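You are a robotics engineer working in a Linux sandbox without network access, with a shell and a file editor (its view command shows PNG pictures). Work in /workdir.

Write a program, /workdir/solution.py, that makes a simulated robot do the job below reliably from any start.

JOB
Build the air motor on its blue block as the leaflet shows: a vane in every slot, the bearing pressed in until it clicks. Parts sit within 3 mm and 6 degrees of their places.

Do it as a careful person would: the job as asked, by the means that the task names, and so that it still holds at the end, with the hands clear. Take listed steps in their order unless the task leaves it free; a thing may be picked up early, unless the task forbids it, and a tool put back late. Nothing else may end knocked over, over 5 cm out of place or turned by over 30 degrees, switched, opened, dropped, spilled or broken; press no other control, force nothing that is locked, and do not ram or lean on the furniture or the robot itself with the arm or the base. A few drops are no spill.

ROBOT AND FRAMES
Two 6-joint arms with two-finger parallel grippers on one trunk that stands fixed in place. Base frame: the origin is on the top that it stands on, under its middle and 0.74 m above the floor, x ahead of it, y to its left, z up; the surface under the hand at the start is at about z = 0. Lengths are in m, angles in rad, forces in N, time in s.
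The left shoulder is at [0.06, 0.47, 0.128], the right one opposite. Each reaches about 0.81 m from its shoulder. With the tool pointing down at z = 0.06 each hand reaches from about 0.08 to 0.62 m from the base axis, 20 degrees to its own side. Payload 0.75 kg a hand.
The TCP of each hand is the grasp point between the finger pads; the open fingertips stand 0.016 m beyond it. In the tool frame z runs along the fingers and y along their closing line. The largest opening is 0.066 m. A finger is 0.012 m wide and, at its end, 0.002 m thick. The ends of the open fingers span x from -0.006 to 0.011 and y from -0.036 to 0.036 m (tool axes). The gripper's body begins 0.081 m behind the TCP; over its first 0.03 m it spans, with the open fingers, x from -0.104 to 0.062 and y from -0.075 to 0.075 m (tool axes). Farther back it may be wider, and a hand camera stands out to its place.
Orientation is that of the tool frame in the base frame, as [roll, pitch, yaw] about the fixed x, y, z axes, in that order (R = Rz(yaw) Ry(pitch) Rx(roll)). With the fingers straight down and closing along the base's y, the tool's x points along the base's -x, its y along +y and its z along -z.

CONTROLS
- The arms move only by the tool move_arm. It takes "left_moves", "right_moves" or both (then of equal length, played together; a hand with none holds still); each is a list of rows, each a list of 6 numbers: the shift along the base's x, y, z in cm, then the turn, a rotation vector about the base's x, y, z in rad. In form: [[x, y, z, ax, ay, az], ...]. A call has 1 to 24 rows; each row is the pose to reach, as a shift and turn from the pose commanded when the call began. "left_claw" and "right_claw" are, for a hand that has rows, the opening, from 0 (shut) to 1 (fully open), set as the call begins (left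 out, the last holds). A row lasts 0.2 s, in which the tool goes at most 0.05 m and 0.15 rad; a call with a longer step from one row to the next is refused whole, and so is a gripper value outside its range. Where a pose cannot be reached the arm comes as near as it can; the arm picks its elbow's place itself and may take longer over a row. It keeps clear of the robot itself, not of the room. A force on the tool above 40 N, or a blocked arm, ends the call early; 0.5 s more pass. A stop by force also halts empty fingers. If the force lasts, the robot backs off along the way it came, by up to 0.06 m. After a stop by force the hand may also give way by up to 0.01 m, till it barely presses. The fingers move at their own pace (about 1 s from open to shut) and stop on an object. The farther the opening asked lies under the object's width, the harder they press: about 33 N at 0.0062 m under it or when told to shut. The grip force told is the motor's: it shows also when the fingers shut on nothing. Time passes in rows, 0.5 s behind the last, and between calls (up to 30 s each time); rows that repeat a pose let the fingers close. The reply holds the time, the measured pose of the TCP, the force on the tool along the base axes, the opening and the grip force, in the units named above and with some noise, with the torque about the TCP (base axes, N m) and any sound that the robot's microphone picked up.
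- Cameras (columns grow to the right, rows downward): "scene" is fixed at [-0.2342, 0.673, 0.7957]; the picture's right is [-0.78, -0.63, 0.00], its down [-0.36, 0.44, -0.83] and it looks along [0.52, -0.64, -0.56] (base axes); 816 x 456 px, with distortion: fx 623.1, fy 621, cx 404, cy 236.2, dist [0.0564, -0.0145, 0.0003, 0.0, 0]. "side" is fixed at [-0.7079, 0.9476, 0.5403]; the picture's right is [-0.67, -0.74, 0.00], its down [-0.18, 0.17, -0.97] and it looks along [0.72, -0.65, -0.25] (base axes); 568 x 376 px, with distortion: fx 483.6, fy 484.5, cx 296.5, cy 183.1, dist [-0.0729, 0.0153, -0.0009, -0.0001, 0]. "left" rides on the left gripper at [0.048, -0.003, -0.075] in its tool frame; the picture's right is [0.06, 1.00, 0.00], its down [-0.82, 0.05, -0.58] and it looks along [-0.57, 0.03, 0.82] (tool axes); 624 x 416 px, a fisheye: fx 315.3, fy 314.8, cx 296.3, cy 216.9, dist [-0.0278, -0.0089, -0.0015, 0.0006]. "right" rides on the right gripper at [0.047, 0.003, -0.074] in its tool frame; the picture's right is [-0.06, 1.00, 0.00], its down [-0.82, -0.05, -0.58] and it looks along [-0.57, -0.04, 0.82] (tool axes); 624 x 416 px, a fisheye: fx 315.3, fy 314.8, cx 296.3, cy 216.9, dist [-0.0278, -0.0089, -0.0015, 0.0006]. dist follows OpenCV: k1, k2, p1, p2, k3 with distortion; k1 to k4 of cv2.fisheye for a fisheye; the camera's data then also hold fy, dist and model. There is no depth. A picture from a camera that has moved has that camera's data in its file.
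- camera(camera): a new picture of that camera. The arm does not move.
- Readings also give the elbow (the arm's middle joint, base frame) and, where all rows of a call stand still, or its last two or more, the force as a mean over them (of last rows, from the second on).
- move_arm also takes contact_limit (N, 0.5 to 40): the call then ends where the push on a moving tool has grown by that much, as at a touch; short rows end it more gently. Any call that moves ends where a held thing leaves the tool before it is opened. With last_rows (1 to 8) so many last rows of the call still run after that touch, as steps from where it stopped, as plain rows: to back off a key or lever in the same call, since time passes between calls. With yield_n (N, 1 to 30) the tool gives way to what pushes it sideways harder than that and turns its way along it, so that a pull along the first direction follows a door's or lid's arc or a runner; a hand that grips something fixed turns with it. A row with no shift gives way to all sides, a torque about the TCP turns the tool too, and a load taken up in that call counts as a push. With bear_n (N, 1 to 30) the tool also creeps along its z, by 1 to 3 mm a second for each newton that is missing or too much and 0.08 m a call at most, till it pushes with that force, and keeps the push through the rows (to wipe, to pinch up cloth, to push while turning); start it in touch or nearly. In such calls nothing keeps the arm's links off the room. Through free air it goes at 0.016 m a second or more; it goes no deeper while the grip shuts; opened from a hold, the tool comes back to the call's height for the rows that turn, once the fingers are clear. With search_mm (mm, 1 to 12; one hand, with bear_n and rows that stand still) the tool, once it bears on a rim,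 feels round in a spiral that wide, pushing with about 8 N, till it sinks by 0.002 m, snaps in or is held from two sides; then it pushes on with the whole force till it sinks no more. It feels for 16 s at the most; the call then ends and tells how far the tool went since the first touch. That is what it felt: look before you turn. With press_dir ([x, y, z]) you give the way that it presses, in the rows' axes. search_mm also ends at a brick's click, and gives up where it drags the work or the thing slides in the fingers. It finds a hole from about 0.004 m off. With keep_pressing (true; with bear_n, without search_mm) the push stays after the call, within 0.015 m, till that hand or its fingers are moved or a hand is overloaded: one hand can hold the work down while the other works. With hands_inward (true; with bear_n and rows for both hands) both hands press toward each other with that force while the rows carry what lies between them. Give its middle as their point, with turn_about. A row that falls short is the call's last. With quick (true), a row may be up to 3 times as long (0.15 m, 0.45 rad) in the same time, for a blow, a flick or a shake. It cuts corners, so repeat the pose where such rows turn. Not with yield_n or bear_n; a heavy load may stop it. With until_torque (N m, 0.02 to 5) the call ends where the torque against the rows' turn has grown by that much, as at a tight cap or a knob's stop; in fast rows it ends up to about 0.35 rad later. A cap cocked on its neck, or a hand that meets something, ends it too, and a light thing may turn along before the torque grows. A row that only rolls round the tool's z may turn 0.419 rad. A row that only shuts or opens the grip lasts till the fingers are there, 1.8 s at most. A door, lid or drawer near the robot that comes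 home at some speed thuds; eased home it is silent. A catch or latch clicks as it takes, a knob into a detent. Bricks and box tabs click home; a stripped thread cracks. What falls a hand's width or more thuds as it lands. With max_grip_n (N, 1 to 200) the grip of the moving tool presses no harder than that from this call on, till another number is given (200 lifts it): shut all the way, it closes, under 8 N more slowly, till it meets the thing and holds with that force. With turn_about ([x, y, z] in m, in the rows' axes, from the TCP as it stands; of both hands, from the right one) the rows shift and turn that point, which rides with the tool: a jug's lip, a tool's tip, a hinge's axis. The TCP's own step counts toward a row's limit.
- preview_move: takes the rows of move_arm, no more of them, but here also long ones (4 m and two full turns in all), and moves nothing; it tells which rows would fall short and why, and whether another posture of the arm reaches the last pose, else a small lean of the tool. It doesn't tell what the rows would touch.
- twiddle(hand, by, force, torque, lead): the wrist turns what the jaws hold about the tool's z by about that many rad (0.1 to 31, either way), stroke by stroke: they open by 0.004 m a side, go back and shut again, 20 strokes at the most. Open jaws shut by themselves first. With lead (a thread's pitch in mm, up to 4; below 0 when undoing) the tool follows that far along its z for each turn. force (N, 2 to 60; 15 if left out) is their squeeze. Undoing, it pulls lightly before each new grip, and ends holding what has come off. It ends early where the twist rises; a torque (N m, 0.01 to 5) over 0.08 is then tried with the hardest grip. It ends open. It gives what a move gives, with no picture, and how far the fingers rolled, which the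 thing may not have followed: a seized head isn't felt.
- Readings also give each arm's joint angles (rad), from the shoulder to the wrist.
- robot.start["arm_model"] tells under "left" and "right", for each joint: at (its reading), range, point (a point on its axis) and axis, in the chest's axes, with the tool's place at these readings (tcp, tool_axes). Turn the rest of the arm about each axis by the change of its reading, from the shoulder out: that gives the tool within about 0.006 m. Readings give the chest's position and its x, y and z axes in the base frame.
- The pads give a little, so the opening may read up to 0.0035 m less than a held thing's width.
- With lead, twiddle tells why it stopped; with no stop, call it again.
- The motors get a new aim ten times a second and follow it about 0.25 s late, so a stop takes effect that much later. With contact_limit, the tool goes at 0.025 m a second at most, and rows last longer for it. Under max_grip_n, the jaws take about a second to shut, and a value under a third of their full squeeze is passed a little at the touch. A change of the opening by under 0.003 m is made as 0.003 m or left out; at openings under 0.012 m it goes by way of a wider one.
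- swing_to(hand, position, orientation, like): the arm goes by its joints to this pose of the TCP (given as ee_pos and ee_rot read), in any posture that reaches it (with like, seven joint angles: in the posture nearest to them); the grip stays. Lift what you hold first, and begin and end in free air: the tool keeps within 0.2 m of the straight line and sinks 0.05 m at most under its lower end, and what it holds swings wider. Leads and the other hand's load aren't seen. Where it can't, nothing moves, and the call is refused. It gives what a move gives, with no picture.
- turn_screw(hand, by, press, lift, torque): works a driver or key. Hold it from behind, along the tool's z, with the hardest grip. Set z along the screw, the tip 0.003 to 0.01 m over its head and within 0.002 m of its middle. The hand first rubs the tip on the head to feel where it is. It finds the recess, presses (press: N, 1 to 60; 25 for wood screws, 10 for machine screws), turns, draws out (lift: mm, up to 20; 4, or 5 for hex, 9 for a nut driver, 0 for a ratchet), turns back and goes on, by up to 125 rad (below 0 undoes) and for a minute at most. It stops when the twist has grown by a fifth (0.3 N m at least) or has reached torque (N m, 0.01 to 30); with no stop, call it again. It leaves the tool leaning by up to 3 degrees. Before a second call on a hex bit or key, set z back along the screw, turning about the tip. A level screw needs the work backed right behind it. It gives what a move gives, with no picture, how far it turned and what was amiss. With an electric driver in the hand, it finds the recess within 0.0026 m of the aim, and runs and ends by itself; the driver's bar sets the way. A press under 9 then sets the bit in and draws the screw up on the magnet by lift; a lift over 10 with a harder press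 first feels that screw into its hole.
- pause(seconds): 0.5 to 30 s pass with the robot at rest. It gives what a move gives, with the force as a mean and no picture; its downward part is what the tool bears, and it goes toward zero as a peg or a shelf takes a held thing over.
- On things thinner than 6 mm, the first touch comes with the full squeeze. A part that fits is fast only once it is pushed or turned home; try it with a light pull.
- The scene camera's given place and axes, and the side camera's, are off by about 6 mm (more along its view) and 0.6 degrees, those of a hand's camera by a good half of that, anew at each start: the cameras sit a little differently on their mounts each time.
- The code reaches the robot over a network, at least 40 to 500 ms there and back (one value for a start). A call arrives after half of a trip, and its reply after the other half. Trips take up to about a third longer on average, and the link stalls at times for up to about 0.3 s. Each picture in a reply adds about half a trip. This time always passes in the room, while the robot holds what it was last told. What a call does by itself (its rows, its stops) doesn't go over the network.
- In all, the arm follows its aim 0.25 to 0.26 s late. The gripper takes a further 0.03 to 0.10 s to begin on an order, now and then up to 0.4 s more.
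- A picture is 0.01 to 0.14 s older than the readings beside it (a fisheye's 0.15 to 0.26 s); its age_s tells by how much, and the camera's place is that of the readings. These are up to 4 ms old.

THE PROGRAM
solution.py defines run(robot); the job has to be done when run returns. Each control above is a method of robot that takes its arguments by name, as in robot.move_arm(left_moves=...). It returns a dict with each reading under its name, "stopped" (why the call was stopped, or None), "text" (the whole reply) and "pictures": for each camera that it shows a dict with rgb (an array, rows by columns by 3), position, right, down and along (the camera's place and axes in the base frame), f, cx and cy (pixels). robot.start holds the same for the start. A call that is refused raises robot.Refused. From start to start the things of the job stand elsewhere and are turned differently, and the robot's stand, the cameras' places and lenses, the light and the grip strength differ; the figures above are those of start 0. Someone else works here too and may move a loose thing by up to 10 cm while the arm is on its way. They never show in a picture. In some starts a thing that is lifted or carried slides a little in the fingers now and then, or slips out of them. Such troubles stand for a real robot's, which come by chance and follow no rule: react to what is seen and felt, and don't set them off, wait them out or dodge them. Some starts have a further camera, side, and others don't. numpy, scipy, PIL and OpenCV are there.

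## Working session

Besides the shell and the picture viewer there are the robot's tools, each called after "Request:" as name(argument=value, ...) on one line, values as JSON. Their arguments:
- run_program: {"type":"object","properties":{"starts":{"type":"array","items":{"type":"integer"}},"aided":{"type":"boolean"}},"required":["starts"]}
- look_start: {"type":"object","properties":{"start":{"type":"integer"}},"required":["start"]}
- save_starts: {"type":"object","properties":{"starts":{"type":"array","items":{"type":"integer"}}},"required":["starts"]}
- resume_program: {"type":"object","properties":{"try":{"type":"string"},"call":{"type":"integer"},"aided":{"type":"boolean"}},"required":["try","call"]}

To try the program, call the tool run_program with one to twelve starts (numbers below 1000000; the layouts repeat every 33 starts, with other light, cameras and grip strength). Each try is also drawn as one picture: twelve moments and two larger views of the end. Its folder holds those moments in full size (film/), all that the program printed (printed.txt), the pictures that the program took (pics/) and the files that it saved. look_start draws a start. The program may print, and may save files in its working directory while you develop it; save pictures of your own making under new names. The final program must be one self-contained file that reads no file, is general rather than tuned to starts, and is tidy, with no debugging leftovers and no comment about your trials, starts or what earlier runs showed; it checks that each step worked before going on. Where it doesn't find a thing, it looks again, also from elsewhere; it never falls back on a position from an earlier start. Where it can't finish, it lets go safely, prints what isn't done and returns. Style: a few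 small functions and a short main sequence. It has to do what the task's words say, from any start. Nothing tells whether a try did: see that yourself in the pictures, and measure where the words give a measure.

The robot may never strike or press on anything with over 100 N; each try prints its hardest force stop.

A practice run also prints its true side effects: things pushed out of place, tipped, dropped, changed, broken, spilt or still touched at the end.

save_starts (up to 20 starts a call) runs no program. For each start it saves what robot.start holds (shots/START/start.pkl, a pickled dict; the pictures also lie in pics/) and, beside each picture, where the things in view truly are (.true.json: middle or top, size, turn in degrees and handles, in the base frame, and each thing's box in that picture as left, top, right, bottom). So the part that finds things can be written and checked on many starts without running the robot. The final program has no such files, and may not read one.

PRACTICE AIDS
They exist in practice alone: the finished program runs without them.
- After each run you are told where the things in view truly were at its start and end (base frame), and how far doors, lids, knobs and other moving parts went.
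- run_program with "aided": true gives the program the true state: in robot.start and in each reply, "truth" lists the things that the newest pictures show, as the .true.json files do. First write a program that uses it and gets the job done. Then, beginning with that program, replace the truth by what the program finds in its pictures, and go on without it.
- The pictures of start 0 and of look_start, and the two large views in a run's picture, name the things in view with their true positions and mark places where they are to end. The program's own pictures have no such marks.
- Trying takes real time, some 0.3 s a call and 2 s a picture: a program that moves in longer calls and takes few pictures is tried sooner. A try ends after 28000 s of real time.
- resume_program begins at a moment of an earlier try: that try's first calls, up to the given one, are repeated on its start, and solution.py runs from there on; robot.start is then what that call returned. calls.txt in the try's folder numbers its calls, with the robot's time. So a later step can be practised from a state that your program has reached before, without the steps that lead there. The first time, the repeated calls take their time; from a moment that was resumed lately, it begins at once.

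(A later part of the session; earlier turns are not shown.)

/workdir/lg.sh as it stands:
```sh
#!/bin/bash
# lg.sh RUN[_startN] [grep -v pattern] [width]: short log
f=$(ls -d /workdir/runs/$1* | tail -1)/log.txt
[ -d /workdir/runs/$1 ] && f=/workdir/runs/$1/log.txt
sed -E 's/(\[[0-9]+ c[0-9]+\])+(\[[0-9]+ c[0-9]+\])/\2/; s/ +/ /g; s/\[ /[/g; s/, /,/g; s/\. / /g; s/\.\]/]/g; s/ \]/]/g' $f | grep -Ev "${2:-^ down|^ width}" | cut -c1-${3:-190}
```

```bash
cd /workdir && ./lg.sh 045_start1 '^CHECK|calibrate| width' 200
```

```text
STEP set_pin
 guesses pin stand [0.6,0.92]
[1 c106] spot pin stand True 82 79 [0.89 0.45] true-off [1 0] -0
plan pin left 0.04 lean 0.15 [-1.06 0.42 1.61 -0.03 0.96 0.09] [-1.25 0.38 1.59 -0.17 1.13 1.28]
[2 c109] settle pin [-0.9 -0.2 12.7 11.9 5.1] [(45,45),(45,35)]
[3 c111] settle pin [-0.7 0 -0.8 2.2 0.4] [(44,44),(45,41)]
[4 c114] round [-1.4 0.35 -1.59 5.26 -2.78] [(35,35),(45,43)]
[5 c117] held 40 40 [-0.38 -0.29 -0.25 5.19 0.48] true [-1 -0 -0] tilt 0
[6 c120] peek pin 39 37 [-0.02 0.02 0.06 1.67 -0.34] true [1 0 -1] tilt 1 
[7 c122] settle pin [0.1 -0.1 9 4 3.4] [(87,84),(39,39)]
[8 c124] settle pin [-0.3 -1.2 -0.4 4.6 -0.6] [(79,73),(39,37)]
[9 c126] settle pin [0.1 0.3 -0.6 5.1 -3] [(80,72),(39,38)]
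[10 c128] lower pin 12.4 [0.2 0.1 0.3 5.5 -4.9] 1.0 [(78,66),(30,28)] true [0 -0 -1] tilt 0
[11 c130] push 0 [-0.01 -0.49 11.85] [-1.52 -0.56 0.9] [3.0,-7.6,13.0] [-2 1 -2 3 3 -1] ['pin [0 24 60] -121/1']
[12 c132] push 0.0 [-0.07 -0.45 11.3] [-2.55 -1.57 1.51] [3.0,-9.2,13.1] [-2 1 -3 3 3 -1] ['pin [0 24 60] -121/1']
[13 c134] push 2.5 [-0.14 -0.34 10.21] [-4.48 -2.13 1.43] [2.2,-8.0,12.5] [-2 -0 -3 4 1 -2] ['pin [0 24 59] -121/1']
[14 c136] push 2.5 [-0.06 -0.38 10.17] [-4.34 0.51 -0.41] [-0.8,0.0,9.2] [-3 -2 -0 4 -2 -3] ['pin [0 24 59] -121/1']
[15 c138] push 5.0 [-0.08 -0.27 10.12] [-5.18 1.85 -0.43] [0.3,-5.3,14.5] [-2 -3 0 2 -3 -2] ['pin [0 24 59] -121/1']
[16 c140] push 7.5 [-0.12 0.18 8.28] [-0.35 -1.24 -0.67] [-1.7,-2.0,12.8] [-2 -6 1 -0 -5 0] ['pin [-1 25 57] -122/1']
[17 c142] push 7.5 [-0.08 0.18 8.06] [1.24 -0.65 -0.92] [1.0,-6.7,15.2] [-2 -5 3 0 -7 1] ['pin [-1 25 57] -122/1']
[18 c144] push 10.0 [0.21 0.52 6.8] [0.03 -4.77 -0.78] [1.3,-8.5,17.3] [-2 -6 2 1 -4 1] ['pin [0 26 56] -122/2']
[19 c146] push 10.0 [0.22 0.51 6.77] [0.73 -4.3 1.27] [-0.1,-3.1,19.6] [-3 -8 4 4 -6 -1] ['pin [0 26 56] -122/2']
[20 c148] push 12.5 [1.01 1 4.51] [2.06 -1.84 -6.11] [-1.2,0.6,18.7] [-4 -10 5 7 -6 -4] ['pin [0 27 56] -123/5']
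[21 c150] push 12.5 [1.18 1.29 2.45] [-3.41 -2.41 0.74] [0.8,-4.5,19.1] [-3 -9 6 8 -6 1] ['pin [0 27 56] -123/5']
[22 c152] push 12.5 [1.26 0.9 1.99] [6.73 0.27 7.13] [-5.6,15.0,16.0] [-1 -12 11 8 -11 4] ['pin [0 27 56] -123/5']
[23 c154] push 15.0 [1.19 1.14 -0.19] [2.25 -1.38 -6.84] [2.8,-7.3,22.2] [1 -11 9 10 -6 -1] ['pin [0 27 55] -123/5']
[25 c161] placed pin [0.42 0.16 7.21 89.03 -0.12] [(132,124),(48,44)] ['pin [0 27 55] -123/5',[]]
STEP set_cylinder
 guesses cylinder [0.6,0.9,0.9]
[26 c166] spot cylinder True 134 124 [-0.15 -0.23] true-off [-1 -0] -0
plan cylinder right 0.31 lean 0.0 [0.97 0.41 1.65 0.02 1.08 -0.34] [1.38 0.53 1.32 0.02 1.29 -1.89]
[27 c169] settle cylinder [0.5 1 11.1 7.2 3.7] [(134,111)]
[28 c171] settle cylinder [-0 0.5 -1 3.3 -1.2] [(134,105)]
[29 c174] round [0.7 0.28 -0.68 3.02 -2.32] [(127,98)]
[31 c177] guesses cylinder [0.83,0.75,0.74,0.74,0.75,0.75,0.16,0.28]
 held 121 94 [0.05 0.05 0.02 1.06 -0.21] true [1 0 0] tilt 1
[33 c180] guesses cylinder [0.9,0.82,0.8,0.8,0.82,0.82,0.28,0.25]
 peek cylinder 121 102 [0.02 0.06 0.28 0.49 4.66] true [0 -0 -1] tilt 2 (48,45,array([-0.11,30.24,90.21]))
[34 c182] settle cylinder [0.5 1 5 4.4 -4.7] [(61,61),(0,0),(121,99)]
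[35 c184] settle cylinder [0.2 -0.9 -2.5 6.8 2.9] [(63,63),(5,5),(121,99)]
[36 c186] settle cylinder [-0.1 0 -0.7 3.7 -5.2] [(62,61),(0,0),(121,100)]
[37 c188] lower cylinder 59.5 [-0.4 0.5 1.9 2.5 -5.1] 0.9 [(61,61),(0,0),(121,101)] true [0 1 -1] tilt 0
[38 c190] lower cylinder 55.0 [0.1 -0.3 -2.2 4.3 -3.4] -0.1 [(60,59),(0,0),(121,99)] true [0 -0 -1] tilt 0
[39 c192] lower cylinder 49.5 [-0.1 -0.1 0.1 2.2 -2.6] -2.5 [(59,59),(0,0),(121,102)] true [1 -0 -0] tilt 0
[40 c194] lower cylinder 34.0 [-0.8 1.7 14.5 26.5 -2.4] 7.1 [(62,60),(24,14),(119,84)] true [1 0 -0] tilt 2
 AGAIN
[42 c197] peek cylinder 121 103 [0.18 0.42 -0 16.33 -2.23] true [1 0 -1] tilt 1 (47,46,array([-0.85,26.77,90.3]))
[43 c199] settle cylinder [-0.2 0 7.1 0.7 -2.1] [(73,71),(22,21),(121,102)]
[44 c201] settle cylinder [0.3 0.8 0.5 1.5 -3.9] [(71,69),(10,10),(121,101)]
[45 c203] settle cylinder [-0.6 -0.5 -1.9 1.5 5.9] [(73,68),(18,18),(121,102)]
[46 c205] settle cylinder [-0.2 -1.5 -3.7 6.4 -0.7] [(73,70),(24,21),(121,99)]
[47 c207] settle cylinder [0.8 0.4 -1.9 3.1 -0.3] [(70,69),(10,10),(121,101)]
[48 c209] lower cylinder 59.5 [0 0 -0 2.1 1.2] -0.3 [(70,70),(10,10),(121,103)] true [1 0 0] tilt 0
[49 c211] lower cylinder 55.0 [0.3 -0.3 -1.1 0.6 0.6] 0.2 [(68,65),(9,9),(121,100)] true [1 1 -0] tilt 0
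[50 c213] lower cylinder 49.5 [0.1 -0.1 0.7 1.9 0.5] -0.3 [(69,65),(7,7),(121,100)] true [1 1 -1] tilt 0
[51 c215] lower cylinder 34.0 [0.3 0.2 2.3 5.6 -0.8] -1.0 [(66,63),(6,6),(121,99)] true [0 0 -1] tilt 0
[52 c217] lower cylinder 26.0 [0 0.3 3.5 5.7 -0.4] 0.3 [(61,59),(4,3),(121,95)] true [1 0 0] tilt 0
[53 c219] lower cylinder 18.0 [0.4 -0 1 5.3 -1] 0.3 [(58,57),(5,0),(121,94)] true [1 0 -0] tilt 0
[54 c221] lower cylinder 9.0 [-0.1 0.1 0.2 4.2 -1.4] 1.2 [(53,53),(14,3),(117,87)] true [1 0 -1] tilt 0
[55 c223] wide [('block',60,57),('pin',17,2),('cylinder',101,76)]
[56 c223]lost sight [('block',60,57),('pin',25,5),('cylinder',101,76)]
TROUBLE set_cylinder the pin cannot be seen
 truth [('block',[155,15,17],0),('cylinder',[154,15,55],0),('pin',[174,30,55],0),('rotor',[203,165,20],90),('vane',[313,-281,28],0),('vane',[306,-317,28],0),('vane',[299,-352,28],0),('vane',[293,-387,
 guesses block [0.6,0.96]
[57 c228] spot block True 98 98 [0.19 0.41] true-off [-1 0] -0
[59 c230] peek cylinder 120 102 [-0.13 -0.28 -0.21 17.07 35.78] true [1 0 -1] tilt 4 (47,47,array([-1.04,24.92,90.26]))
[60 c232] settle cylinder [1.1 0.7 7 0.8 4.1] [(73,73),(14,12),(120,101)]
[61 c234] settle cylinder [-0.9 0.1 0.9 3.5 -5] [(74,71),(16,16),(120,105)]
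[62 c236] settle cylinder [-0.5 -0.4 -0.6 5.8 -0.8] [(74,68),(19,19),(120,100)]
[63 c238] lower cylinder 59.3 [0.1 -1.2 -0.5 5.8 -0.6] -0.3 [(72,66),(20,20),(120,103)] true [0 -0 -0] tilt 0
[64 c240] lower cylinder 54.8 [0 -0.2 0 5 -0.4] 0.4 [(70,68),(10,10),(120,98)] true [1 0 -0] tilt 0
[65 c242] lower cylinder 49.3 [-0.3 -0.4 1.4 4.6 0.1] 0.0 [(70,65),(10,9),(120,100)] true [1 0 -0] tilt 0
[66 c244] lower cylinder 34.0 [-0.4 -0.6 0.4 1.4 1.1] -0.1 [(64,63),(4,3),(120,103)] true [1 -0 -1] tilt 0
[67 c246] lower cylinder 26.0 [-0.7 -0.4 1.2 0.7 1.3] 1.8 [(62,59),(1,0),(120,104)] true [1 -0 -1] tilt 0
[68 c248] lower cylinder 18.0 [0.1 -0.8 0.3 3.6 2.5] 0.4 [(58,56),(0,0),(120,93)] true [0 1 -1] tilt 0
[69 c250] lower cylinder 9.0 [0 -0.5 -0.4 1.4 2.1] 0.5 [(56,55),(11,3),(116,82)] true [0 0 -1] tilt 0
[70 c252] lower cylinder 2.0 [0.3 -0.5 -0.8 1.2 3.3] 0.7 [(59,57),(17,4),(101,68)] true [1 1 -1] tilt 0
[71 c254] lower cylinder -3.0 [-0 -0.2 2.8 2 1.5] 9.2 [(64,61),(17,16),(100,70)] true [1 0 -0] tilt 0
[73 c260] placed cylinder [0.05 -0.12 -0.25 0.17 -5.04] [(73,72),(17,16),(109,84)] ['cyl [0 0 53] 0/0','pin [0 24 55] -122/1',[]]
STEP press_pin
 guesses block [0.6,0.72,0.72]
[74 c265] spot block True 154 114 [0.91 0.15] true-off [0 0] -0
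plan pin left 0.15 lean 0.0 [-1.32 0.38 1.45 -0.01 1.31 0.88] [-1.32 0.38 1.45 -0.01 1.31 0.88]
[75 c269] settle cylinder [0 0.8 14.4 15.8 -4.3] [(77,74),(17,15),(62,46)]
[76 c271] settle cylinder [0.2 -0.2 -0.2 3.3 -1.4] [(74,73),(6,4),(52,39)]
[77 c274] round [1.26 -0.31 1.3 4.94 -0.36] [(74,71),(5,3),(52,41)]
[78 c276] push 0 [-0.35 -1.4 9.34] [-5.76 -2.66 -0.71] [-5.2,15.4,-3.4] [0 -0 -2 1 -0 0] ['pin [0 24 55] -122/1']
[79 c278] push 2.5 [-0.56 -0.48 6.89] [2.38 3.68 2.57] [-4.0,11.1,-1.9] [-1 -1 -5 1 -0 0] ['pin [0 24 55] -122/1']
[80 c280] push 2.5 [0.17 -0.91 6.49] [-7 0.19 2.22] [2.3,-9.8,13.6] [-1 2 -7 -1 1 -2] ['pin [0 24 55] -123/0']
[81 c282] push 5.0 [-0.01 0.37 6.45] [-2.38 0.15 1.62] [2.2,-7.8,10.2] [-1 0 -6 -2 -3 -2] ['pin [-1 25 55] -123/1']
[82 c284] push 7.5 [0.06 0.76 6.48] [-0.75 1.72 0.01] [1.6,-9.5,18.8] [-0 -2 -5 -2 -3 -2] ['pin [-1 25 55] -123/1']
[83 c286] push 10.0 [0.16 0.78 6.5] [-0.38 1.67 -0.05] [1.0,-6.1,18.5] [1 -5 -3 -4 -2 -1] ['pin [-1 25 55] -123/1']
[84 c288] push 12.5 [0.65 1.99 5.95] [4.86 -1.92 -1.19] [0.0,2.3,17.8] [1 -7 -2 -5 -1 -0] ['pin [-2 25 55] -123/2']
[85 c290] push 15.0 [0.5 0.5 4.99] [0.53 -3.98 -2.96] [0.7,-4.4,23.1] [2 -9 -0 -3 1 1] ['pin [-1 25 52] -123/1']
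[86 c292] push 15.0 [0.69 0.38 2.45] [4.78 -3.06 -3.1] [1.8,-5.9,24.2] [2 -10 0 -0 1 3] ['pin [-1 25 51] -123/1']
[87 c294] push 15.0 [0.19 -0.16 0.06] [-1.52 -3.18 -0.73] [1.8,-5.5,22.8] [2 -8 -0 2 2 3] ['pin [-1 25 49] -123/0']
[88 c296] push 15.0 [0.24 -0.24 -0.7] [-3.38 -2.38 -0.58] [3.7,-11.2,29.6] [1 -8 2 4 -2 2] ['pin [-1 25 48] -123/0']
[89 c298] push 15.0 [0.22 -0.45 -0.82] [-4.45 -3.92 -0.22] [4.2,-11.1,29.9] [1 -9 3 5 -4 2] ['pin [0 24 48] -123/0']
[90 c300] push 17.5 [0.26 -0.46 -0.81] [-6.43 -3.05 0.62] [2.3,-12.0,32.6] [0 -11 4 7 -6 1] ['pin [0 24 48] -123/0']
[91 c302] push 20.0 [-0.06 0.59 -1.1] [-1.42 3.17 1.04] [0.9,-4.7,26.1] [0 -13 5 7 -9 1] ['pin [-1 25 48] -123/1']
STOPPED stopped in row 1 (left hand): the force on the tool passed its limit at 40 N (the readings are from after the stop); the commanded pose is now the measured one
[92 c304] push 22.5 [-0.08 0.92 -0.8] [0.01 2.49 -0.89] [-1.5,3.9,0.0] [1 -15 6 5 -8 1] ['pin [-1 25 48] -123/1']
[93 c306] push 25.0 [0.59 0.51 -1.04] [-8.19 -5.18 4.69] [3.6,-12.6,33.1] [1 -15 6 5 -8 1] ['pin [-1 25 48] -122/1']
[94 c308] push 27.5 [0.54 0.88 -0.98] [-2.56 -4.15 4] [-3.0,12.0,20.3] [1 -20 12 7 -15 -2] ['pin [-1 25 48] -122/1']
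[95 c310] push 30.0 [0.36 0.97 -0.94] [-1.91 0.1 -3.72] [-3.8,13.4,24.2] [1 -24 15 9 -16 -4] ['pin [-1 25 48] -123/1']
 pressed pin -0.0009357673432063285 ['cyl [0 0 53] 0/0','pin [0 24 48] -123/0',[]]
STEP set_rotor
 guesses lying rotor [0.6,0.76,0.76,0.39,0.32,0.38,0.29]
[96 c316] spot lying rotor True 68 55 [-0.01 -0.32] true-off [1 2] -90
plan rotor left 3.27 lean 0.8 [-1.67 0.14 2.36 1.03 0.94 -2.32] [-1.02 0.35 1.74 -0.92 1.14 -1.25]
[97 c320] settle lying rotor [-11.3 -2.5 1.2 12.5 -16] [(68,40)]
[98 c322] settle lying rotor [-0.1 -0.7 -0.4 4.9 -0.8] [(66,53)]
[99 c325] round [0.16 0.32 0.16 1.89 5.06] [(68,56)]
 stand [1.61 0.96 -0.31 3.24 -0.26] [-1.9,1.4,-11.0] 0.0114 true [0 -1 0] tilt 72
 stand [0.34 -2.35 -0.73 5.3 -3.6] [-4.8,10.4,-5.4] 0.0114 true [1 -2 0] tilt 49
 stand [-1.42 -1.66 -1.46 5.42 1.53] [-8.1,10.0,-4.7] 0.0114 true [1 -2 -0] tilt 25
 stand [-3.49 -1.31 -0.04 7.71 3.43] [-9.4,9.4,-2.2] 0.0114 true [1 -1 -0] tilt 2
[100 c332] guesses rotor [0.76,0.52,0.55,0.69,0.82,0.66,0.52,0.26,0.43,0.51,0.43,0.39,0.36,0.35,0.52,0.34,0.36,0.35,0.29,0.52,0.56,0.54,0.53,0.5,0.52,0.34,0.32,0.42,0.81,0.3,0.41,0.38,0.3,0.32,0.25,0.
[101 c332] held 53 47 [-1.84 -0.3 -0.89 21.32 536.49] true [-1 -2 0] tilt 2
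[102 c334] guesses rotor [0.89,0.82,0.63,0.51,0.56,0.8,0.36,0.17]
 peek rotor 53 46 [0.04 0.01 -0.09 0.37 0.81] true [-1 -1 -1] tilt 1 
[103 c336] settle rotor [-0.5 0.5 5.4 10.7 -1.1] [(14,14),(13,13),(47,28),(53,42)]
[104 c338] lower rotor 49.0 [0.4 0.4 -1.3 4.3 0.1] -0.4 [(23,23),(13,10),(40,26),(53,45)] true [-1 -1 -1] tilt 0
[105 c340] lower rotor 40.0 [-0.5 -0.6 0.4 2.9 -1.8] -1.2 [(30,29),(13,10),(36,28),(36,31)] true [-0 -1 -0] tilt 0
[106 c342] lower rotor 28.0 [-0.2 -0.4 -0.5 2.9 5.9] -0.6 [(42,40),(13,10),(36,26),(35,31)] true [-0 -1 -0] tilt 0
[107 c344] lower rotor 16.0 [-0.4 -0.3 -0.4 0.9 -1.2] -1.9 [(44,43),(13,13),(41,30),(35,31)] true [-0 -1 -0] tilt 0
[108 c346] lower rotor 9.0 [-0.4 -0.7 0.8 3.4 -5.2] -1.2 [(44,44),(13,10),(52,40),(35,31)] true [-0 -0 -1] tilt 0
[109 c348] lower rotor 2.0 [-0.1 0.4 -1.2 5.4 7.1] -1.1 [(47,47),(13,10),(58,50),(35,31)] true [-0 -1 -1] tilt 0
[110 c350] lower rotor -3.0 [-0.1 0.3 2.7 5.6 5.9] -0.3 [(47,47),(13,10),(60,49),(35,31)] true [0 -1 -1] tilt 0
[112 c356] placed rotor [-0.37 0.06 -0.01 0.2 1.18] [(74,68),(0,0),(77,65),(78,75)] ['cyl [0 0 53] 0/0','pin [0 24 48] -123/0','rot [0 0 61] 0/0',[]]
STEP square_rotor
END 357 477 cam 125 move 336 cpu 17 ['cyl [0 0 53] 0/0','pin [0 24 48] -123/0','rot [0 0 61] 0/0',[]]
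```

```bash
cd /workdir && wc -l src/*.py && cat src/f_steps.py
```

```text
  107 src/a_geometry.py
  127 src/b_pictures.py
  252 src/c_outlines.py
  243 src/d_arm.py
  235 src/e_finding.py
  506 src/f_steps.py
 1470 total
# ---------------------------------------------------------------- planning

SIXTH = TURN / 6
SLOTS, ALL_ROUND = np.arange(6) * SIXTH, np.arange(24) * TURN / 24


def strain(arm, T, obstacles, openings=(0, OPEN)):
    """How awkward it is to work at a hand pose and above it; infinite without reach or room."""
    postures = np.array([arm.readings_for(up(height) @ T) for height in (0, 0.035, 0.07)])
    play = np.minimum(postures - LOWEST, HIGHEST - postures)
    if not np.all(play > 0.04):
        return np.inf
    room = arm.clearance(postures[0], obstacles, openings)
    stretch, twist, lean = np.maximum(1.3 - postures[:, 2], 0), postures[0, [3, 5]], np.pi - tilt_of(T)
    cost = np.mean(0.6 / play) + 2 * stretch @ stretch + 0.05 * twist @ twist + 1.25 * lean ** 2
    return np.inf if room < 0.001 else cost + 0.002 / room


def seat_strain(arm, part, seat, grip, obstacles):
    """The strain of setting a part on a seat; a seat or pin hole off the motor's axis is best looked at from outside."""
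    outward, T = (seat @ (PIN_HOME if part.mark else np.eye(4)) - arm.bench.block.pose)[:2, 3], seat @ grip
    return strain(arm, T, obstacles, (part.width, part.width + 0.012)) - 50 * outward @ T[:2, 0]


def stood_up(T, angle):
    """The pose of a rotor that lay at T and is raised by an angle, with its short end just over the table."""
    T = T @ up(0.034) @ pose(turn=(0, -angle, 0)) @ up(-0.034)
    return up(0.001 - apply(T, [(0.02, 0, 0.0123), (0.005, 0, 0)])[:, 2].min()) @ T


def ways(bench, part, seats, yaws=ALL_ROUND):
    """The ways (cost, arm, grip, seat's number) to move a part to one of the seats."""
    obstacles, starts, leans = bench.obstacles(part), [part.pose], np.arange(0.15 if 0 < part.width < 0.005 else -0.3, 0.91, 0.15)
    if part.lying:
        starts, leans, yaws = [stood_up(part.pose, k * np.pi / 4) for k in range(3)], np.arange(-1.1, 1.11, 0.1), (0, np.pi)
    for arm, lean, yaw in product(bench.arms, leans, yaws):
        grip = up(part.hold + 0.003 * abs(lean)) @ pointing_down(yaw, lean) @ inverse(TIPS)
        cost = max(strain(arm, start @ grip, obstacles, (part.width, part.opening)) for start in starts)
        for k, seat in enumerate(seats if cost < np.inf else []):
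            yield cost + seat_strain(arm, part, seat, grip, obstacles), arm, grip, k


def plan(bench, part, seats, yaws=ALL_ROUND):
    """The arm and the grip with which a part is moved most easily."""
    cost, *way = min(ways(bench, part, seats, yaws), key=lambda way: way[0], default=[np.inf])
    if cost == np.inf:
        raise Trouble(f'the {part.name} is out of reach')
    print('plan', part.name, way[0].side, round(cost, 2), 'lean', round(np.pi - tilt_of(way[1]), 2), way[0].readings_for(part.pose @ way[1]), way[0].readings_for(seats[way[2]] @ way[1]))  #D
    return way[:2]


# ---------------------------------------------------------------- keeping things in sight

SLIDES = ((0, 0), (0.006, 0), (0.012, 0), (0, 0.15), (0, -0.15), (0, 0.33), (0, -0.33))


def miss(now, wanted):
    """Sideways and upward distance, tilt and turn between two poses of a thing."""
    d = inverse(wanted) @ now
    return np.array([*d[:3, 3], tilt_of(d), yaw_of(d)])


def slid(part, turns=(0,)):
    """The poses that a held part may have slid, swung or turned to."""
    return [part.shifted([0, 0, 0, 0, swing, 0]) @ flat(0, 0, turn, -slide) for slide, swing in SLIDES for turn in turns]


def track(arm, things):
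    """Measures things that are about where they were; allows for more if they do not fit."""
    picture = arm.picture()
    for part in arm.bench.carried:
        if not arm.holds(part):
            raise Trouble(f'the {part.name} has slipped from the fingers')
    standing = [thing for thing in things if not thing.held]
    for thing in standing:
        thing.doubt(0.2)
    if not arm.look(picture, things, NEAR):
        print(' wide', [(t.name, t.seen, t.fitting) for t in things])  #D
        for thing in standing:
            thing.doubt(3 if thing.parent is None else 0 if thing.found else 1)
        if not arm.look(picture, things, WIDE[2:]):
            print('lost sight', [(t.name, t.seen, t.fitting) for t in things])  #D
            raise Trouble('the ' + ' and the '.join(thing.name for thing in standing if not thing.found) + ' cannot be seen')
    return picture


def measure_held(arm, things, turns=(0,)):
    """Measures how the last of the things sits in the fingers."""
    part, picture = things[-1], track(arm, things)
    if part.mark:
        turn_anew(picture, part)
        arm.look(picture, things, NEAR)
    best_guess(arm, picture, things, slid(part, turns), part.share + 0.08, WIDE[1:])
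    if not part.found:
        raise Trouble(f'the {part.name} cannot be seen in the fingers')


def check_held(arm, picture, things):
    """Makes sure that the last of the things still sits in the fingers as it was measured."""
    part, seat, before = things[-1], things[-1].at, snapshot(arm, *things)
    best_guess(arm, picture, things, slid(part), part.share + 0.3, WIDE[1:])
    steady = part.found and np.all(np.abs(miss(part.at, seat)) < [0.0005, 0.0005, 0.0005, 0.02, 0.02])
    recall(before)
    if not steady:
        raise Slid(f'the {part.name} has slid in the fingers')


def side_views(arm, T, thing):
    """Hand poses at the height and turn of T from which the camera sees a thing's top past the fingers, the easier first."""
    top, eye = apply(thing.pose, [0, 0, thing.height]), arm.eye_at(T, arm.errors)[:3, 3]
    rays = [T[:3, :3] @ [-0.21, side, 1] for side in (0.4, -0.4)]
    views = [pose(top - eye - ray * (top - eye)[2] / ray[2]) @ T for ray in rays]
    strains = [strain(arm, view, arm.bench.obstacles()) for view in views]
    return [views[k] for k in np.argsort(strains) if strains[k] < np.inf] or [T]


# ---------------------------------------------------------------- handling

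PIN_HOME = pose((0, 0.0247, 0.0153))
NUDGES = np.array([(0, 0), (0, 0), (0.7, 0), (-0.7, 0), (0, 0.6), (0, -0.6), (1.4, 0), (-1.4, 0)])


def settle(arm, things, wanted, point, tolerance):
    """Looks and comes down anew till the hand is at wanted(); the tolerance holds for a frame that rides with it."""
    for k in range(8):
        picture = track(arm, things)
        if things[-1].held:
            check_held(arm, picture, things)
        off = miss(arm.pose @ point(), wanted() @ point())
        print(' settle', things[-1].name, np.round(off * 1e3, 1), [(t.seen, t.fitting) for t in things])  #D
        if np.all(np.abs(off) < np.array(tolerance) * MM * (1 + 0.05 * k ** 2 + 0.1 * k)):
            return
        arm.learn(1 if k < 2 else 0.6)
        arm.approach(wanted())
    raise Trouble('the hand does not settle')


def reach_for(arm, part, grip):
    """Brings the open fingers down round a part."""
    things = [thing for thing in (part.parent, None if part.lying else part) if thing]
    things = arm.bench.stack if part in arm.bench.stack else things
    clear = part.height - apply(grip, TIPS[:3, 3])[2] + 0.01
    arm.grip(part.opening)
    arm.travel(up(clear + 0.012) @ part.pose @ grip)
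    settle(arm, things, lambda: up(clear) @ part.pose @ grip, lambda: inverse(grip) @ up(part.hold), (1, 1, 3, 20, 20))
    for height in (0.006, 0):
        arm.learn(GENTLY)
        arm.straight(up(height) @ part.pose @ grip)
    track(arm, things)
    print(' round', miss(arm.pose @ inverse(grip) @ up(part.hold), part.pose @ up(part.hold)) * 1e3, [(t.seen, t.fitting) for t in things])  #D


def grasp(arm, part, grip):
    reach_for(arm, part, grip)
    arm.grip(0)
    print(' width', arm.opening, arm.reply[arm.side + '_grip_force'])  #D
    if not arm.holds(part):
        raise Trouble(f'the fingers missed the {part.name}')


def take_hold(bench, part, goal):
    """Grips a part of the motor so that it can be moved to the goal; returns the arm and the grip."""
    arm, grip = plan(bench, part, [goal])
    grasp(arm, part, grip)
    return arm, inverse(part.pose) @ arm.pose


def stand_up(arm, part):
    """Raises a lying rotor by its shaft while the table bears its other end."""
    start = part.pose
    for angles in np.linspace(0, np.pi / 2, 20).reshape(4, 5):
        arm.learn(GENTLY)
        arm.follow([arm.readings_for(stood_up(start, angle) @ inverse(part.at)) for angle in angles])
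        print(' stand', miss(part.pose, stood_up(start, angles[-1])) * 1e3, arm.reply[arm.side + '_ft_force'], arm.opening, held_truth(part))  #D


def pick(arm, part, grip):
    """Lifts a part out; the closing fingers draw it to their middle."""
    grasp(arm, part, grip)
    lying, off = part.lying, inverse(TIPS) @ inverse(arm.pose) @ part.pose @ grip @ TIPS
    seat = TIPS @ pose(off[:3, 3] * [1, 0, 1], turn_of(off) * [0, 1, part.name != 'vane' and not lying]) @ inverse(grip @ TIPS)
    part.put(arm, seat, SLIDING * [0.5, 0.5, 0.2, 0.5, 0.3, 0.5])
    if lying:
        stand_up(arm, part)
    arm.rise(0.075 if part in arm.bench.stack else 0.04)
    arm.bench.stack = [thing for thing in arm.bench.stack if thing is not part]
    measure_held(arm, [part], SLOTS / 6 if lying else (0,))
    print(' held', part.seen, part.fitting, miss(part.at, seat) * 1e3, held_truth(part))  #D


def peek(arm, part, place):
    """From beside the motor, measures how the part sits in the fingers; for a part with a pin hole, also how the pin leans."""
    bench = arm.bench
    if part is bench.cylinder:
        bench.pin.cov = np.diag((STANDING * [1, 1, 4, 1, 1, 1]) ** 2 + 1e-12)
    for view in side_views(arm, place @ inverse(part.at), bench.pin if part.mark else bench.stack[-1])[:2 if part.mark else 1]:
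        arm.travel(view)
        part.doubt(0.2)
        before = part.at  #D
        measure_held(arm, bench.stack + [part])
        print(' peek', part.name, part.seen, part.fitting, miss(part.at, before) * 1e3, held_truth(part), (bench.pin.seen, bench.pin.fitting, apply(bench.pin.at, [0, 0, .068]) * 1e3) if part.mark else '')  #D
    part.put(arm, part.at, np.zeros(6))


def lower(arm, part, place, stops):
    """Lowers the part from stop to stop, taking aim at each, till it is held up or swings; tells the height it got to."""
    free = arm.push
    for height in stops:
        arm.learn(GENTLY)
        arm.straight(place(height) @ inverse(part.at), 0.002)
        track(arm, arm.bench.stack + [part])
        short = miss(part.pose, place(height))[2]
        print(' lower', part.name, round(height * 1e3, 1), np.round(miss(part.pose, place(height)) * 1e3, 1), np.round(arm.push - free, 1), [(t.seen, t.fitting) for t in arm.bench.stack + [part]], held_truth(part))  #D
        if not part.found or arm.push - free > 6 and short > 0.001:
            break
    return height + short


def insert(arm, part, parent, home, stops, tolerance):
    """Takes aim at the first stop and lowers the part through the others; draws back and aims anew where it sticks."""
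    bench, stops = arm.bench, np.array(stops) * MM
    stack_top = max(thing.pose[2, 3] + thing.height for thing in bench.stack)

    def place(height):
        shift = np.append(nudge @ arm.pose[:2, :2].T * MM, height)
        if part.mark:
            top = apply(bench.pin.at, [0, 0, bench.pin.height])
            share = np.clip((home[2, 3] + height - top[2] + 0.027) / 0.02, 0, 1)
            shift += share * bench.block.pose[:3, :3] @ ((top - PIN_HOME[:3, 3]) * [1, 1, 0])
        return pose(shift) @ parent.pose @ home

    for nudge in NUDGES:
        peek(arm, part, place(max(stops[0] + 0.02, stack_top + 0.02 - (parent.pose @ home)[2, 3])))
        arm.travel(place(stops[0] + 0.01) @ inverse(part.at))
        with suppress(Slid):
            settle(arm, bench.stack + [part], lambda: place(stops[0]) @ inverse(part.at), lambda: part.at, tolerance)
            if lower(arm, part, place, stops[1:]) < max(stops[-1], 0) + tolerance[2] * MM:
                return
        print(' AGAIN')  #D
        arm.rise(stops[0] + 0.015 - miss(part.pose, place(0))[2])
    raise Trouble(f'the {part.name} does not go in')


def push_home(arm, things, goal, depth):
    """Pushes the hand straight down to a depth below goal(), harder wherever it sticks; tells the height it got to."""
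    lag, load, height = arm.lag, 0, (arm.pose - goal())[2, 3]
    for _ in range(24):
        if height < 0.0007 - depth or load > 30:
            break
        arm.learn(0.6)
        arm.straight(up(height - 0.0012) @ goal(), 0.002, load=load)
        track(arm, things)
        before, height = height, (arm.pose - goal())[2, 3]
        print(' push', load, (apply(arm.pose, TIPS[:3, 3]) - apply(goal(), TIPS[:3, 3])) * 1e3, turn_of(arm.pose @ inverse(goal())) * 1e3, arm.reply[arm.side + '_ft_force'], np.round((arm.lag - lag) * 1e3), [m for m in in_motor() if 'pin' in m])  #D
        load += 2.5 * (before - height < 0.0007)
    arm.lag = lag
    arm.follow([arm.aim])
    return height


def let_go(arm, part):
    arm.grip(part.width + 0.012)
    arm.rise(0.045)
    arm.grip(OPEN)


def install(bench, part, parent, homes, stops, tolerance, yaws=ALL_ROUND):
    """Moves a part to the handiest of its homes on the parent; returns the arm and the grip that still hold it."""
    locate(bench, bench.block if part.held else part.base)
    seats = [up(max(stops[-1], 0) * MM) @ parent.pose @ home for home in homes]
    if not part.held:
        arm, grip = plan(bench, part, seats, yaws)
        pick(arm, part, grip)
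    arm, obstacles = part.parent, bench.obstacles()
    home = homes[np.argmin([seat_strain(arm, part, seat, inverse(part.at), obstacles) for seat in seats])]
    insert(arm, part, parent, home, stops, tolerance)
    grip = inverse(part.at)
    part.put(parent, home, LYING * [0.6, 0.6, 5, 1, 1, 1])
    return arm, grip


def confirm(arm, part, proud=0.002):
    """Lets go of a part and checks from two sides that it has stayed where it was set."""
    let_go(arm, part)
    home, part.at = part.at, part.at @ up(proud / 2)
    part.cov[2, 2] = 0.003 ** 2
    if part not in arm.bench.stack:
        arm.bench.stack.append(part)
    track(arm, arm.bench.stack)
    arm.travel(side_views(arm, arm.pose, part)[0])
    track(arm, arm.bench.stack)
    print(' placed', part.name, miss(part.at, home) * 1e3, [(t.seen, t.fitting) for t in arm.bench.stack], in_motor())  #D
    if np.any(np.abs(miss(part.at, home)) > [0.0025, 0.0025, proud, 0.09, 0.09]):
        raise Trouble(f'the {part.name} does not sit in its place')


def set_down(arm, part):
    """Puts a part on the freest spot of the table."""
    obstacles = arm.bench.obstacles()
    spots = [flat(x, y, yaw) for x in np.arange(0.12, 0.45, 0.04) for y in np.arange(-0.36, 0.37, 0.04) for yaw in ALL_ROUND[::4]]
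    spot = min(spots, key=lambda at: strain(arm, at @ inverse(part.at), obstacles)
               + 0.5 / np.linalg.norm(obstacles[:, :2] - at[:2, 3], axis=1).min())
    arm.travel(up(0.02) @ spot @ inverse(part.at))
    arm.straight(up(-0.002) @ spot @ inverse(part.at), 0.002, contact_limit=5)
    part.put(None, spot, LYING)
    let_go(arm, part)


# ---------------------------------------------------------------- the rotor's slots

def turn_rotor(bench, angle):
    """Turns the rotor by its shaft through about the angle, to where the pin stands between two slots."""
    rotor = bench.rotor
    angle -= wrap(yaw_of(rotor.at) + angle, SIXTH)
    arm, grip = take_hold(bench, rotor, rotor.pose @ spin(angle))
    arm.learn(GENTLY)
    arm.follow([arm.readings_for(rotor.pose @ spin(turn) @ grip) for turn in np.linspace(0, angle, 9)])
    print(' turned', round(angle, 2), miss(arm.pose @ inverse(grip), rotor.pose @ spin(angle)) * 1e3, arm.reply[arm.side + '_ft_force'])  #D
    rotor.put(bench.block, rotor.at @ spin(angle), LYING * [0.6, 0.6, 5, 1, 1, 4])
    let_go(arm, rotor)
    track(arm, bench.stack)
    print(' rotor yaw', round(np.degrees(wrap(yaw_of(rotor.at), SIXTH)), 1), in_motor())  #D


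def vane_ends(arm):
    """View by view, how far from the rotor's axis the brown of a vane reaches in each slot; zero if there is none."""
    rotor, radii = arm.bench.rotor, np.arange(0.014, 0.026, 0.0004)
    for yaw in (None, 0.9, -0.9):
        if yaw is None or look_at(arm, apply(rotor.pose, [0, 0, 0.056]), 0.09, yaw):
            picture = track(arm, arm.bench.stack)
            lines = [apply(inverse(picture.eye) @ rotor.pose @ flat(0, 0, slot, 0.055), np.outer(radii, [1, 0, 0])) for slot in SLOTS]
            red, green, _ = np.moveaxis(picture.sample(picture.rgb, picture.pixels(np.array(lines))), -1, 0)
            print(' ends', np.max(radii * (red > 1.35 * green + 12), 1) * 1e3 - 5.5, in_motor()[-1])  #D
            yield np.max(radii * (red > 1.35 * green + 12), 1)


def bring_slot_round(bench, vane, homes):
    """Turns the rotor till one of the free homes is about as handy for the vane as any."""
    for _ in range(3):
        seats = [up(0.032) @ bench.rotor.pose @ home for home in VANE_HOMES]
        costs = np.full(len(seats), np.inf)
        for cost, _, _, k in ways(bench, vane, seats, (0, np.pi)):
            costs[k] = min(costs[k], cost)
        print(' slot costs', costs, homes)  #D
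        if not costs[homes].min() > costs.min() + 2.5:
            return
        turn_rotor(bench, SIXTH * np.sign(min(wrap((np.argmin(costs) // 2 - np.array(homes) // 2) * SIXTH), key=abs)))


# ---------------------------------------------------------------- the steps of the leaflet

VANE_HOMES = [spin(slot) @ flat(0.0137, 0, half, 0.011) for slot in SLOTS for half in (0, np.pi)]


def set_pin(bench):
    """The pin is a tight fit: where it has stuck part way, it is taken anew and pushed on."""
    pin, block = bench.pin, bench.block
    if pin.parent is block:
        arm, grip = take_hold(bench, pin, pin.pose)
    else:
        arm, grip = install(bench, pin, block, [PIN_HOME @ spin(yaw) for yaw in ALL_ROUND[::2]], (20, 12.4), (0.5, 0.5, 2.8, 20, 100))
    pin.put(block, PIN_HOME @ spin(yaw_of(pin.at)), STANDING)
    push_home(arm, [block], lambda: pin.pose @ grip, 0)
    confirm(arm, pin, 0.009)


def set_cylinder(bench):
    top = (bench.pin.at[2, 3] + bench.pin.height - 0.031) / MM
    stops = (top + 5.5, top, top - 4.5, top - 10, 34, 26, 18, 9, 2, -3)
    arm, _ = install(bench, bench.cylinder, bench.block, [up(0.031)], stops, (0.4, 0.4, 2, 15, 10))
    bench.pin.put(bench.block, up(bench.pin.at[2, 3] - PIN_HOME[2, 3]) @ PIN_HOME, STANDING / 4)
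    confirm(arm, bench.cylinder)


def press_pin(bench):
    """Pushes the pin to the bottom of its hole with the shut fingertips, now that the cylinder guides it."""
    pin = bench.pin
    pin.width, pin.hold, pin.opening = 0, pin.height + 0.004, 0
    locate(bench, bench.block)
    arm, grip = plan(bench, pin, [pin.pose])
    lowest = TIPS[:3, 3] + [np.clip(0.001 - 0.015 * grip[2, 0], -0.0045, 0.0045), 0, 0.004]
    grip = pose([0, 0, pin.height] - apply(grip, lowest)) @ grip
    reach_for(arm, pin, grip)
    height = push_home(arm, [bench.block, bench.cylinder], lambda: bench.block.pose @ PIN_HOME @ grip, 0.005)
    arm.rise(0.045)
    arm.grip(OPEN)
    print(' pressed pin', height, in_motor())  #D
    if abs(height) > 0.0025:
        raise Trouble('the pin does not go home')
    pin.put(bench.block, PIN_HOME, STANDING / 4)


def set_rotor(bench):
    rotor = bench.rotor
    homes = [flat(0, 0, yaw, 0.0203) for yaw in (ALL_ROUND if rotor.lying or rotor.held else SLOTS)]
    arm, _ = install(bench, rotor, bench.block, homes, (60, 49, 40, 28, 16, 9, 2, -3), (1, 1, 6, 20, 20))
    confirm(arm, rotor)


def square_rotor(bench):
    """Turns the rotor so that the pin stands between two slots."""
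    if abs(wrap(yaw_of(bench.rotor.at), SIXTH)) > 0.06:
        locate(bench, bench.block)
        turn_rotor(bench, 0)


def set_vane(bench):
    vane = next(vane for vane in bench.vanes if vane.parent is not bench.rotor)
    taken = [other.at for other in bench.vanes if other.parent is bench.rotor]
    free = [k for k, home in enumerate(VANE_HOMES) if all(np.linalg.norm((at - home)[:2, 3]) > 0.008 for at in taken)]
    if not vane.held:
        bring_slot_round(bench, vane, free)
    arm, _ = install(bench, vane, bench.rotor, [VANE_HOMES[k] for k in free], (49, 41, 32), (0.7, 0.45, 3, 20, 20), (0, np.pi))
    let_go(arm, vane)
    if not any(ends[round(bearing_of(vane.at[:3, 3]) / SIXTH)] for ends in vane_ends(arm)):
        vane.put(None, None, LYING)
        raise Trouble('a vane has missed its slot')


def check_vanes(bench):
    """Looks for a vane in every slot; one that has crept far out is turned to where the wall pushes it back."""
    locate(bench, bench.block)
    views = np.array(list(vane_ends(bench.nearest(bench.block.pose[:3, 3]))))
    if not views.any(0).all():
        raise Trouble('a slot is empty')
    ends, yaw = np.array([np.median(seen[seen > 0]) for seen in views.T]), yaw_of(bench.rotor.at)
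    to_pin = wrap(np.pi / 2 - yaw - SLOTS[np.argmax(ends)])
    for _ in range(int(abs(to_pin) / SIXTH) if ends.max() > 0.0225 else 0):
        turn_rotor(bench, np.sign(to_pin) * SIXTH)
    square_rotor(bench)


def set_plate(bench):
    stops = (32, 23, 16, 11, 7, 3, -3)
    arm, _ = install(bench, bench.plate, bench.block, [up(0.0753)], stops, (0.7, 0.7, 2.5, 15, 10))
    confirm(arm, bench.plate)


def set_bearing(bench):
    homes = [flat(0, 0, yaw, 0.085) for yaw in ALL_ROUND[::2]]
    arm, _ = install(bench, bench.bearing, bench.block, homes, (22, 13, 7, 3), (0.6, 0.6, 3, 20, 100))
    confirm(arm, bench.bearing, 0.006)


def press_bearing(bench):
    """Presses the bearing down with the fingertips astride the shaft, harder each time, till it snaps in."""
    rotor = bench.rotor
    rotor.hold, rotor.opening = 0.081, 0.019
    locate(bench, bench.block)
    arm, grip = plan(bench, rotor, [rotor.pose])
    reach_for(arm, rotor, grip)
    for force in (6, 12, 18, 24, 30):
        arm.send([arm.command] * 10, bear_n=force, press_dir=[0, 0, -1])
        print(' press', force, miss(arm.pose @ inverse(grip), rotor.pose) * 1e3, arm.reply[arm.side + '_ft_force'], arm.reply.get('heard'))  #D
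        if re.search('snap|click', str(arm.reply.get('heard'))):
            return let_go(arm, rotor)
    raise Trouble('the bearing does not click')


# ---------------------------------------------------------------- the job

STEPS = (overview, get_bearings, find_parts, set_pin, set_cylinder, press_pin, set_rotor, square_rotor, *[set_vane] * 6,
         check_vanes, set_plate, set_bearing, press_bearing)


def back_off(bench):
    """After a mishap, lifts the hands clear; what has slipped out is to be sought below the hand."""
    for part in bench.carried:
        if not part.parent.holds(part):
            part.put(None, flat(*part.pose[:2, 3], 0), LYING)
    for arm in bench.arms:
        if not bench.carried:
            arm.grip(arm.opening + 0.012)
        if arm.pose[2, 3] < 0.15:
            arm.rise(0.07)
        if not bench.carried:
            arm.grip(OPEN)


def attempt(bench, step):
    for tries_left in (3, 2, 1, 0):
        try:
            return step(bench)
        except Trouble as trouble:  #D
            print('TROUBLE', step.__name__, trouble); film(bench)  #D
            back_off(bench)  #D
            if not tries_left or DEV.get('fragile'): raise  #D
        except Trouble:
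            back_off(bench)
            if not tries_left:
                raise


def run(robot):
    bench = Bench(robot)
    for done, step in enumerate(STEPS):
        try:
            attempt(bench, step)
        except Trouble as trouble:
            print(f'Stopped, as {trouble}. Not done:', ', '.join(step.__name__.replace('_', ' ') for step in STEPS[done:]))
            break
    for part in bench.carried:
        with suppress(Trouble):
            set_down(part.parent, part)
    for arm in bench.arms:
        arm.park()
```

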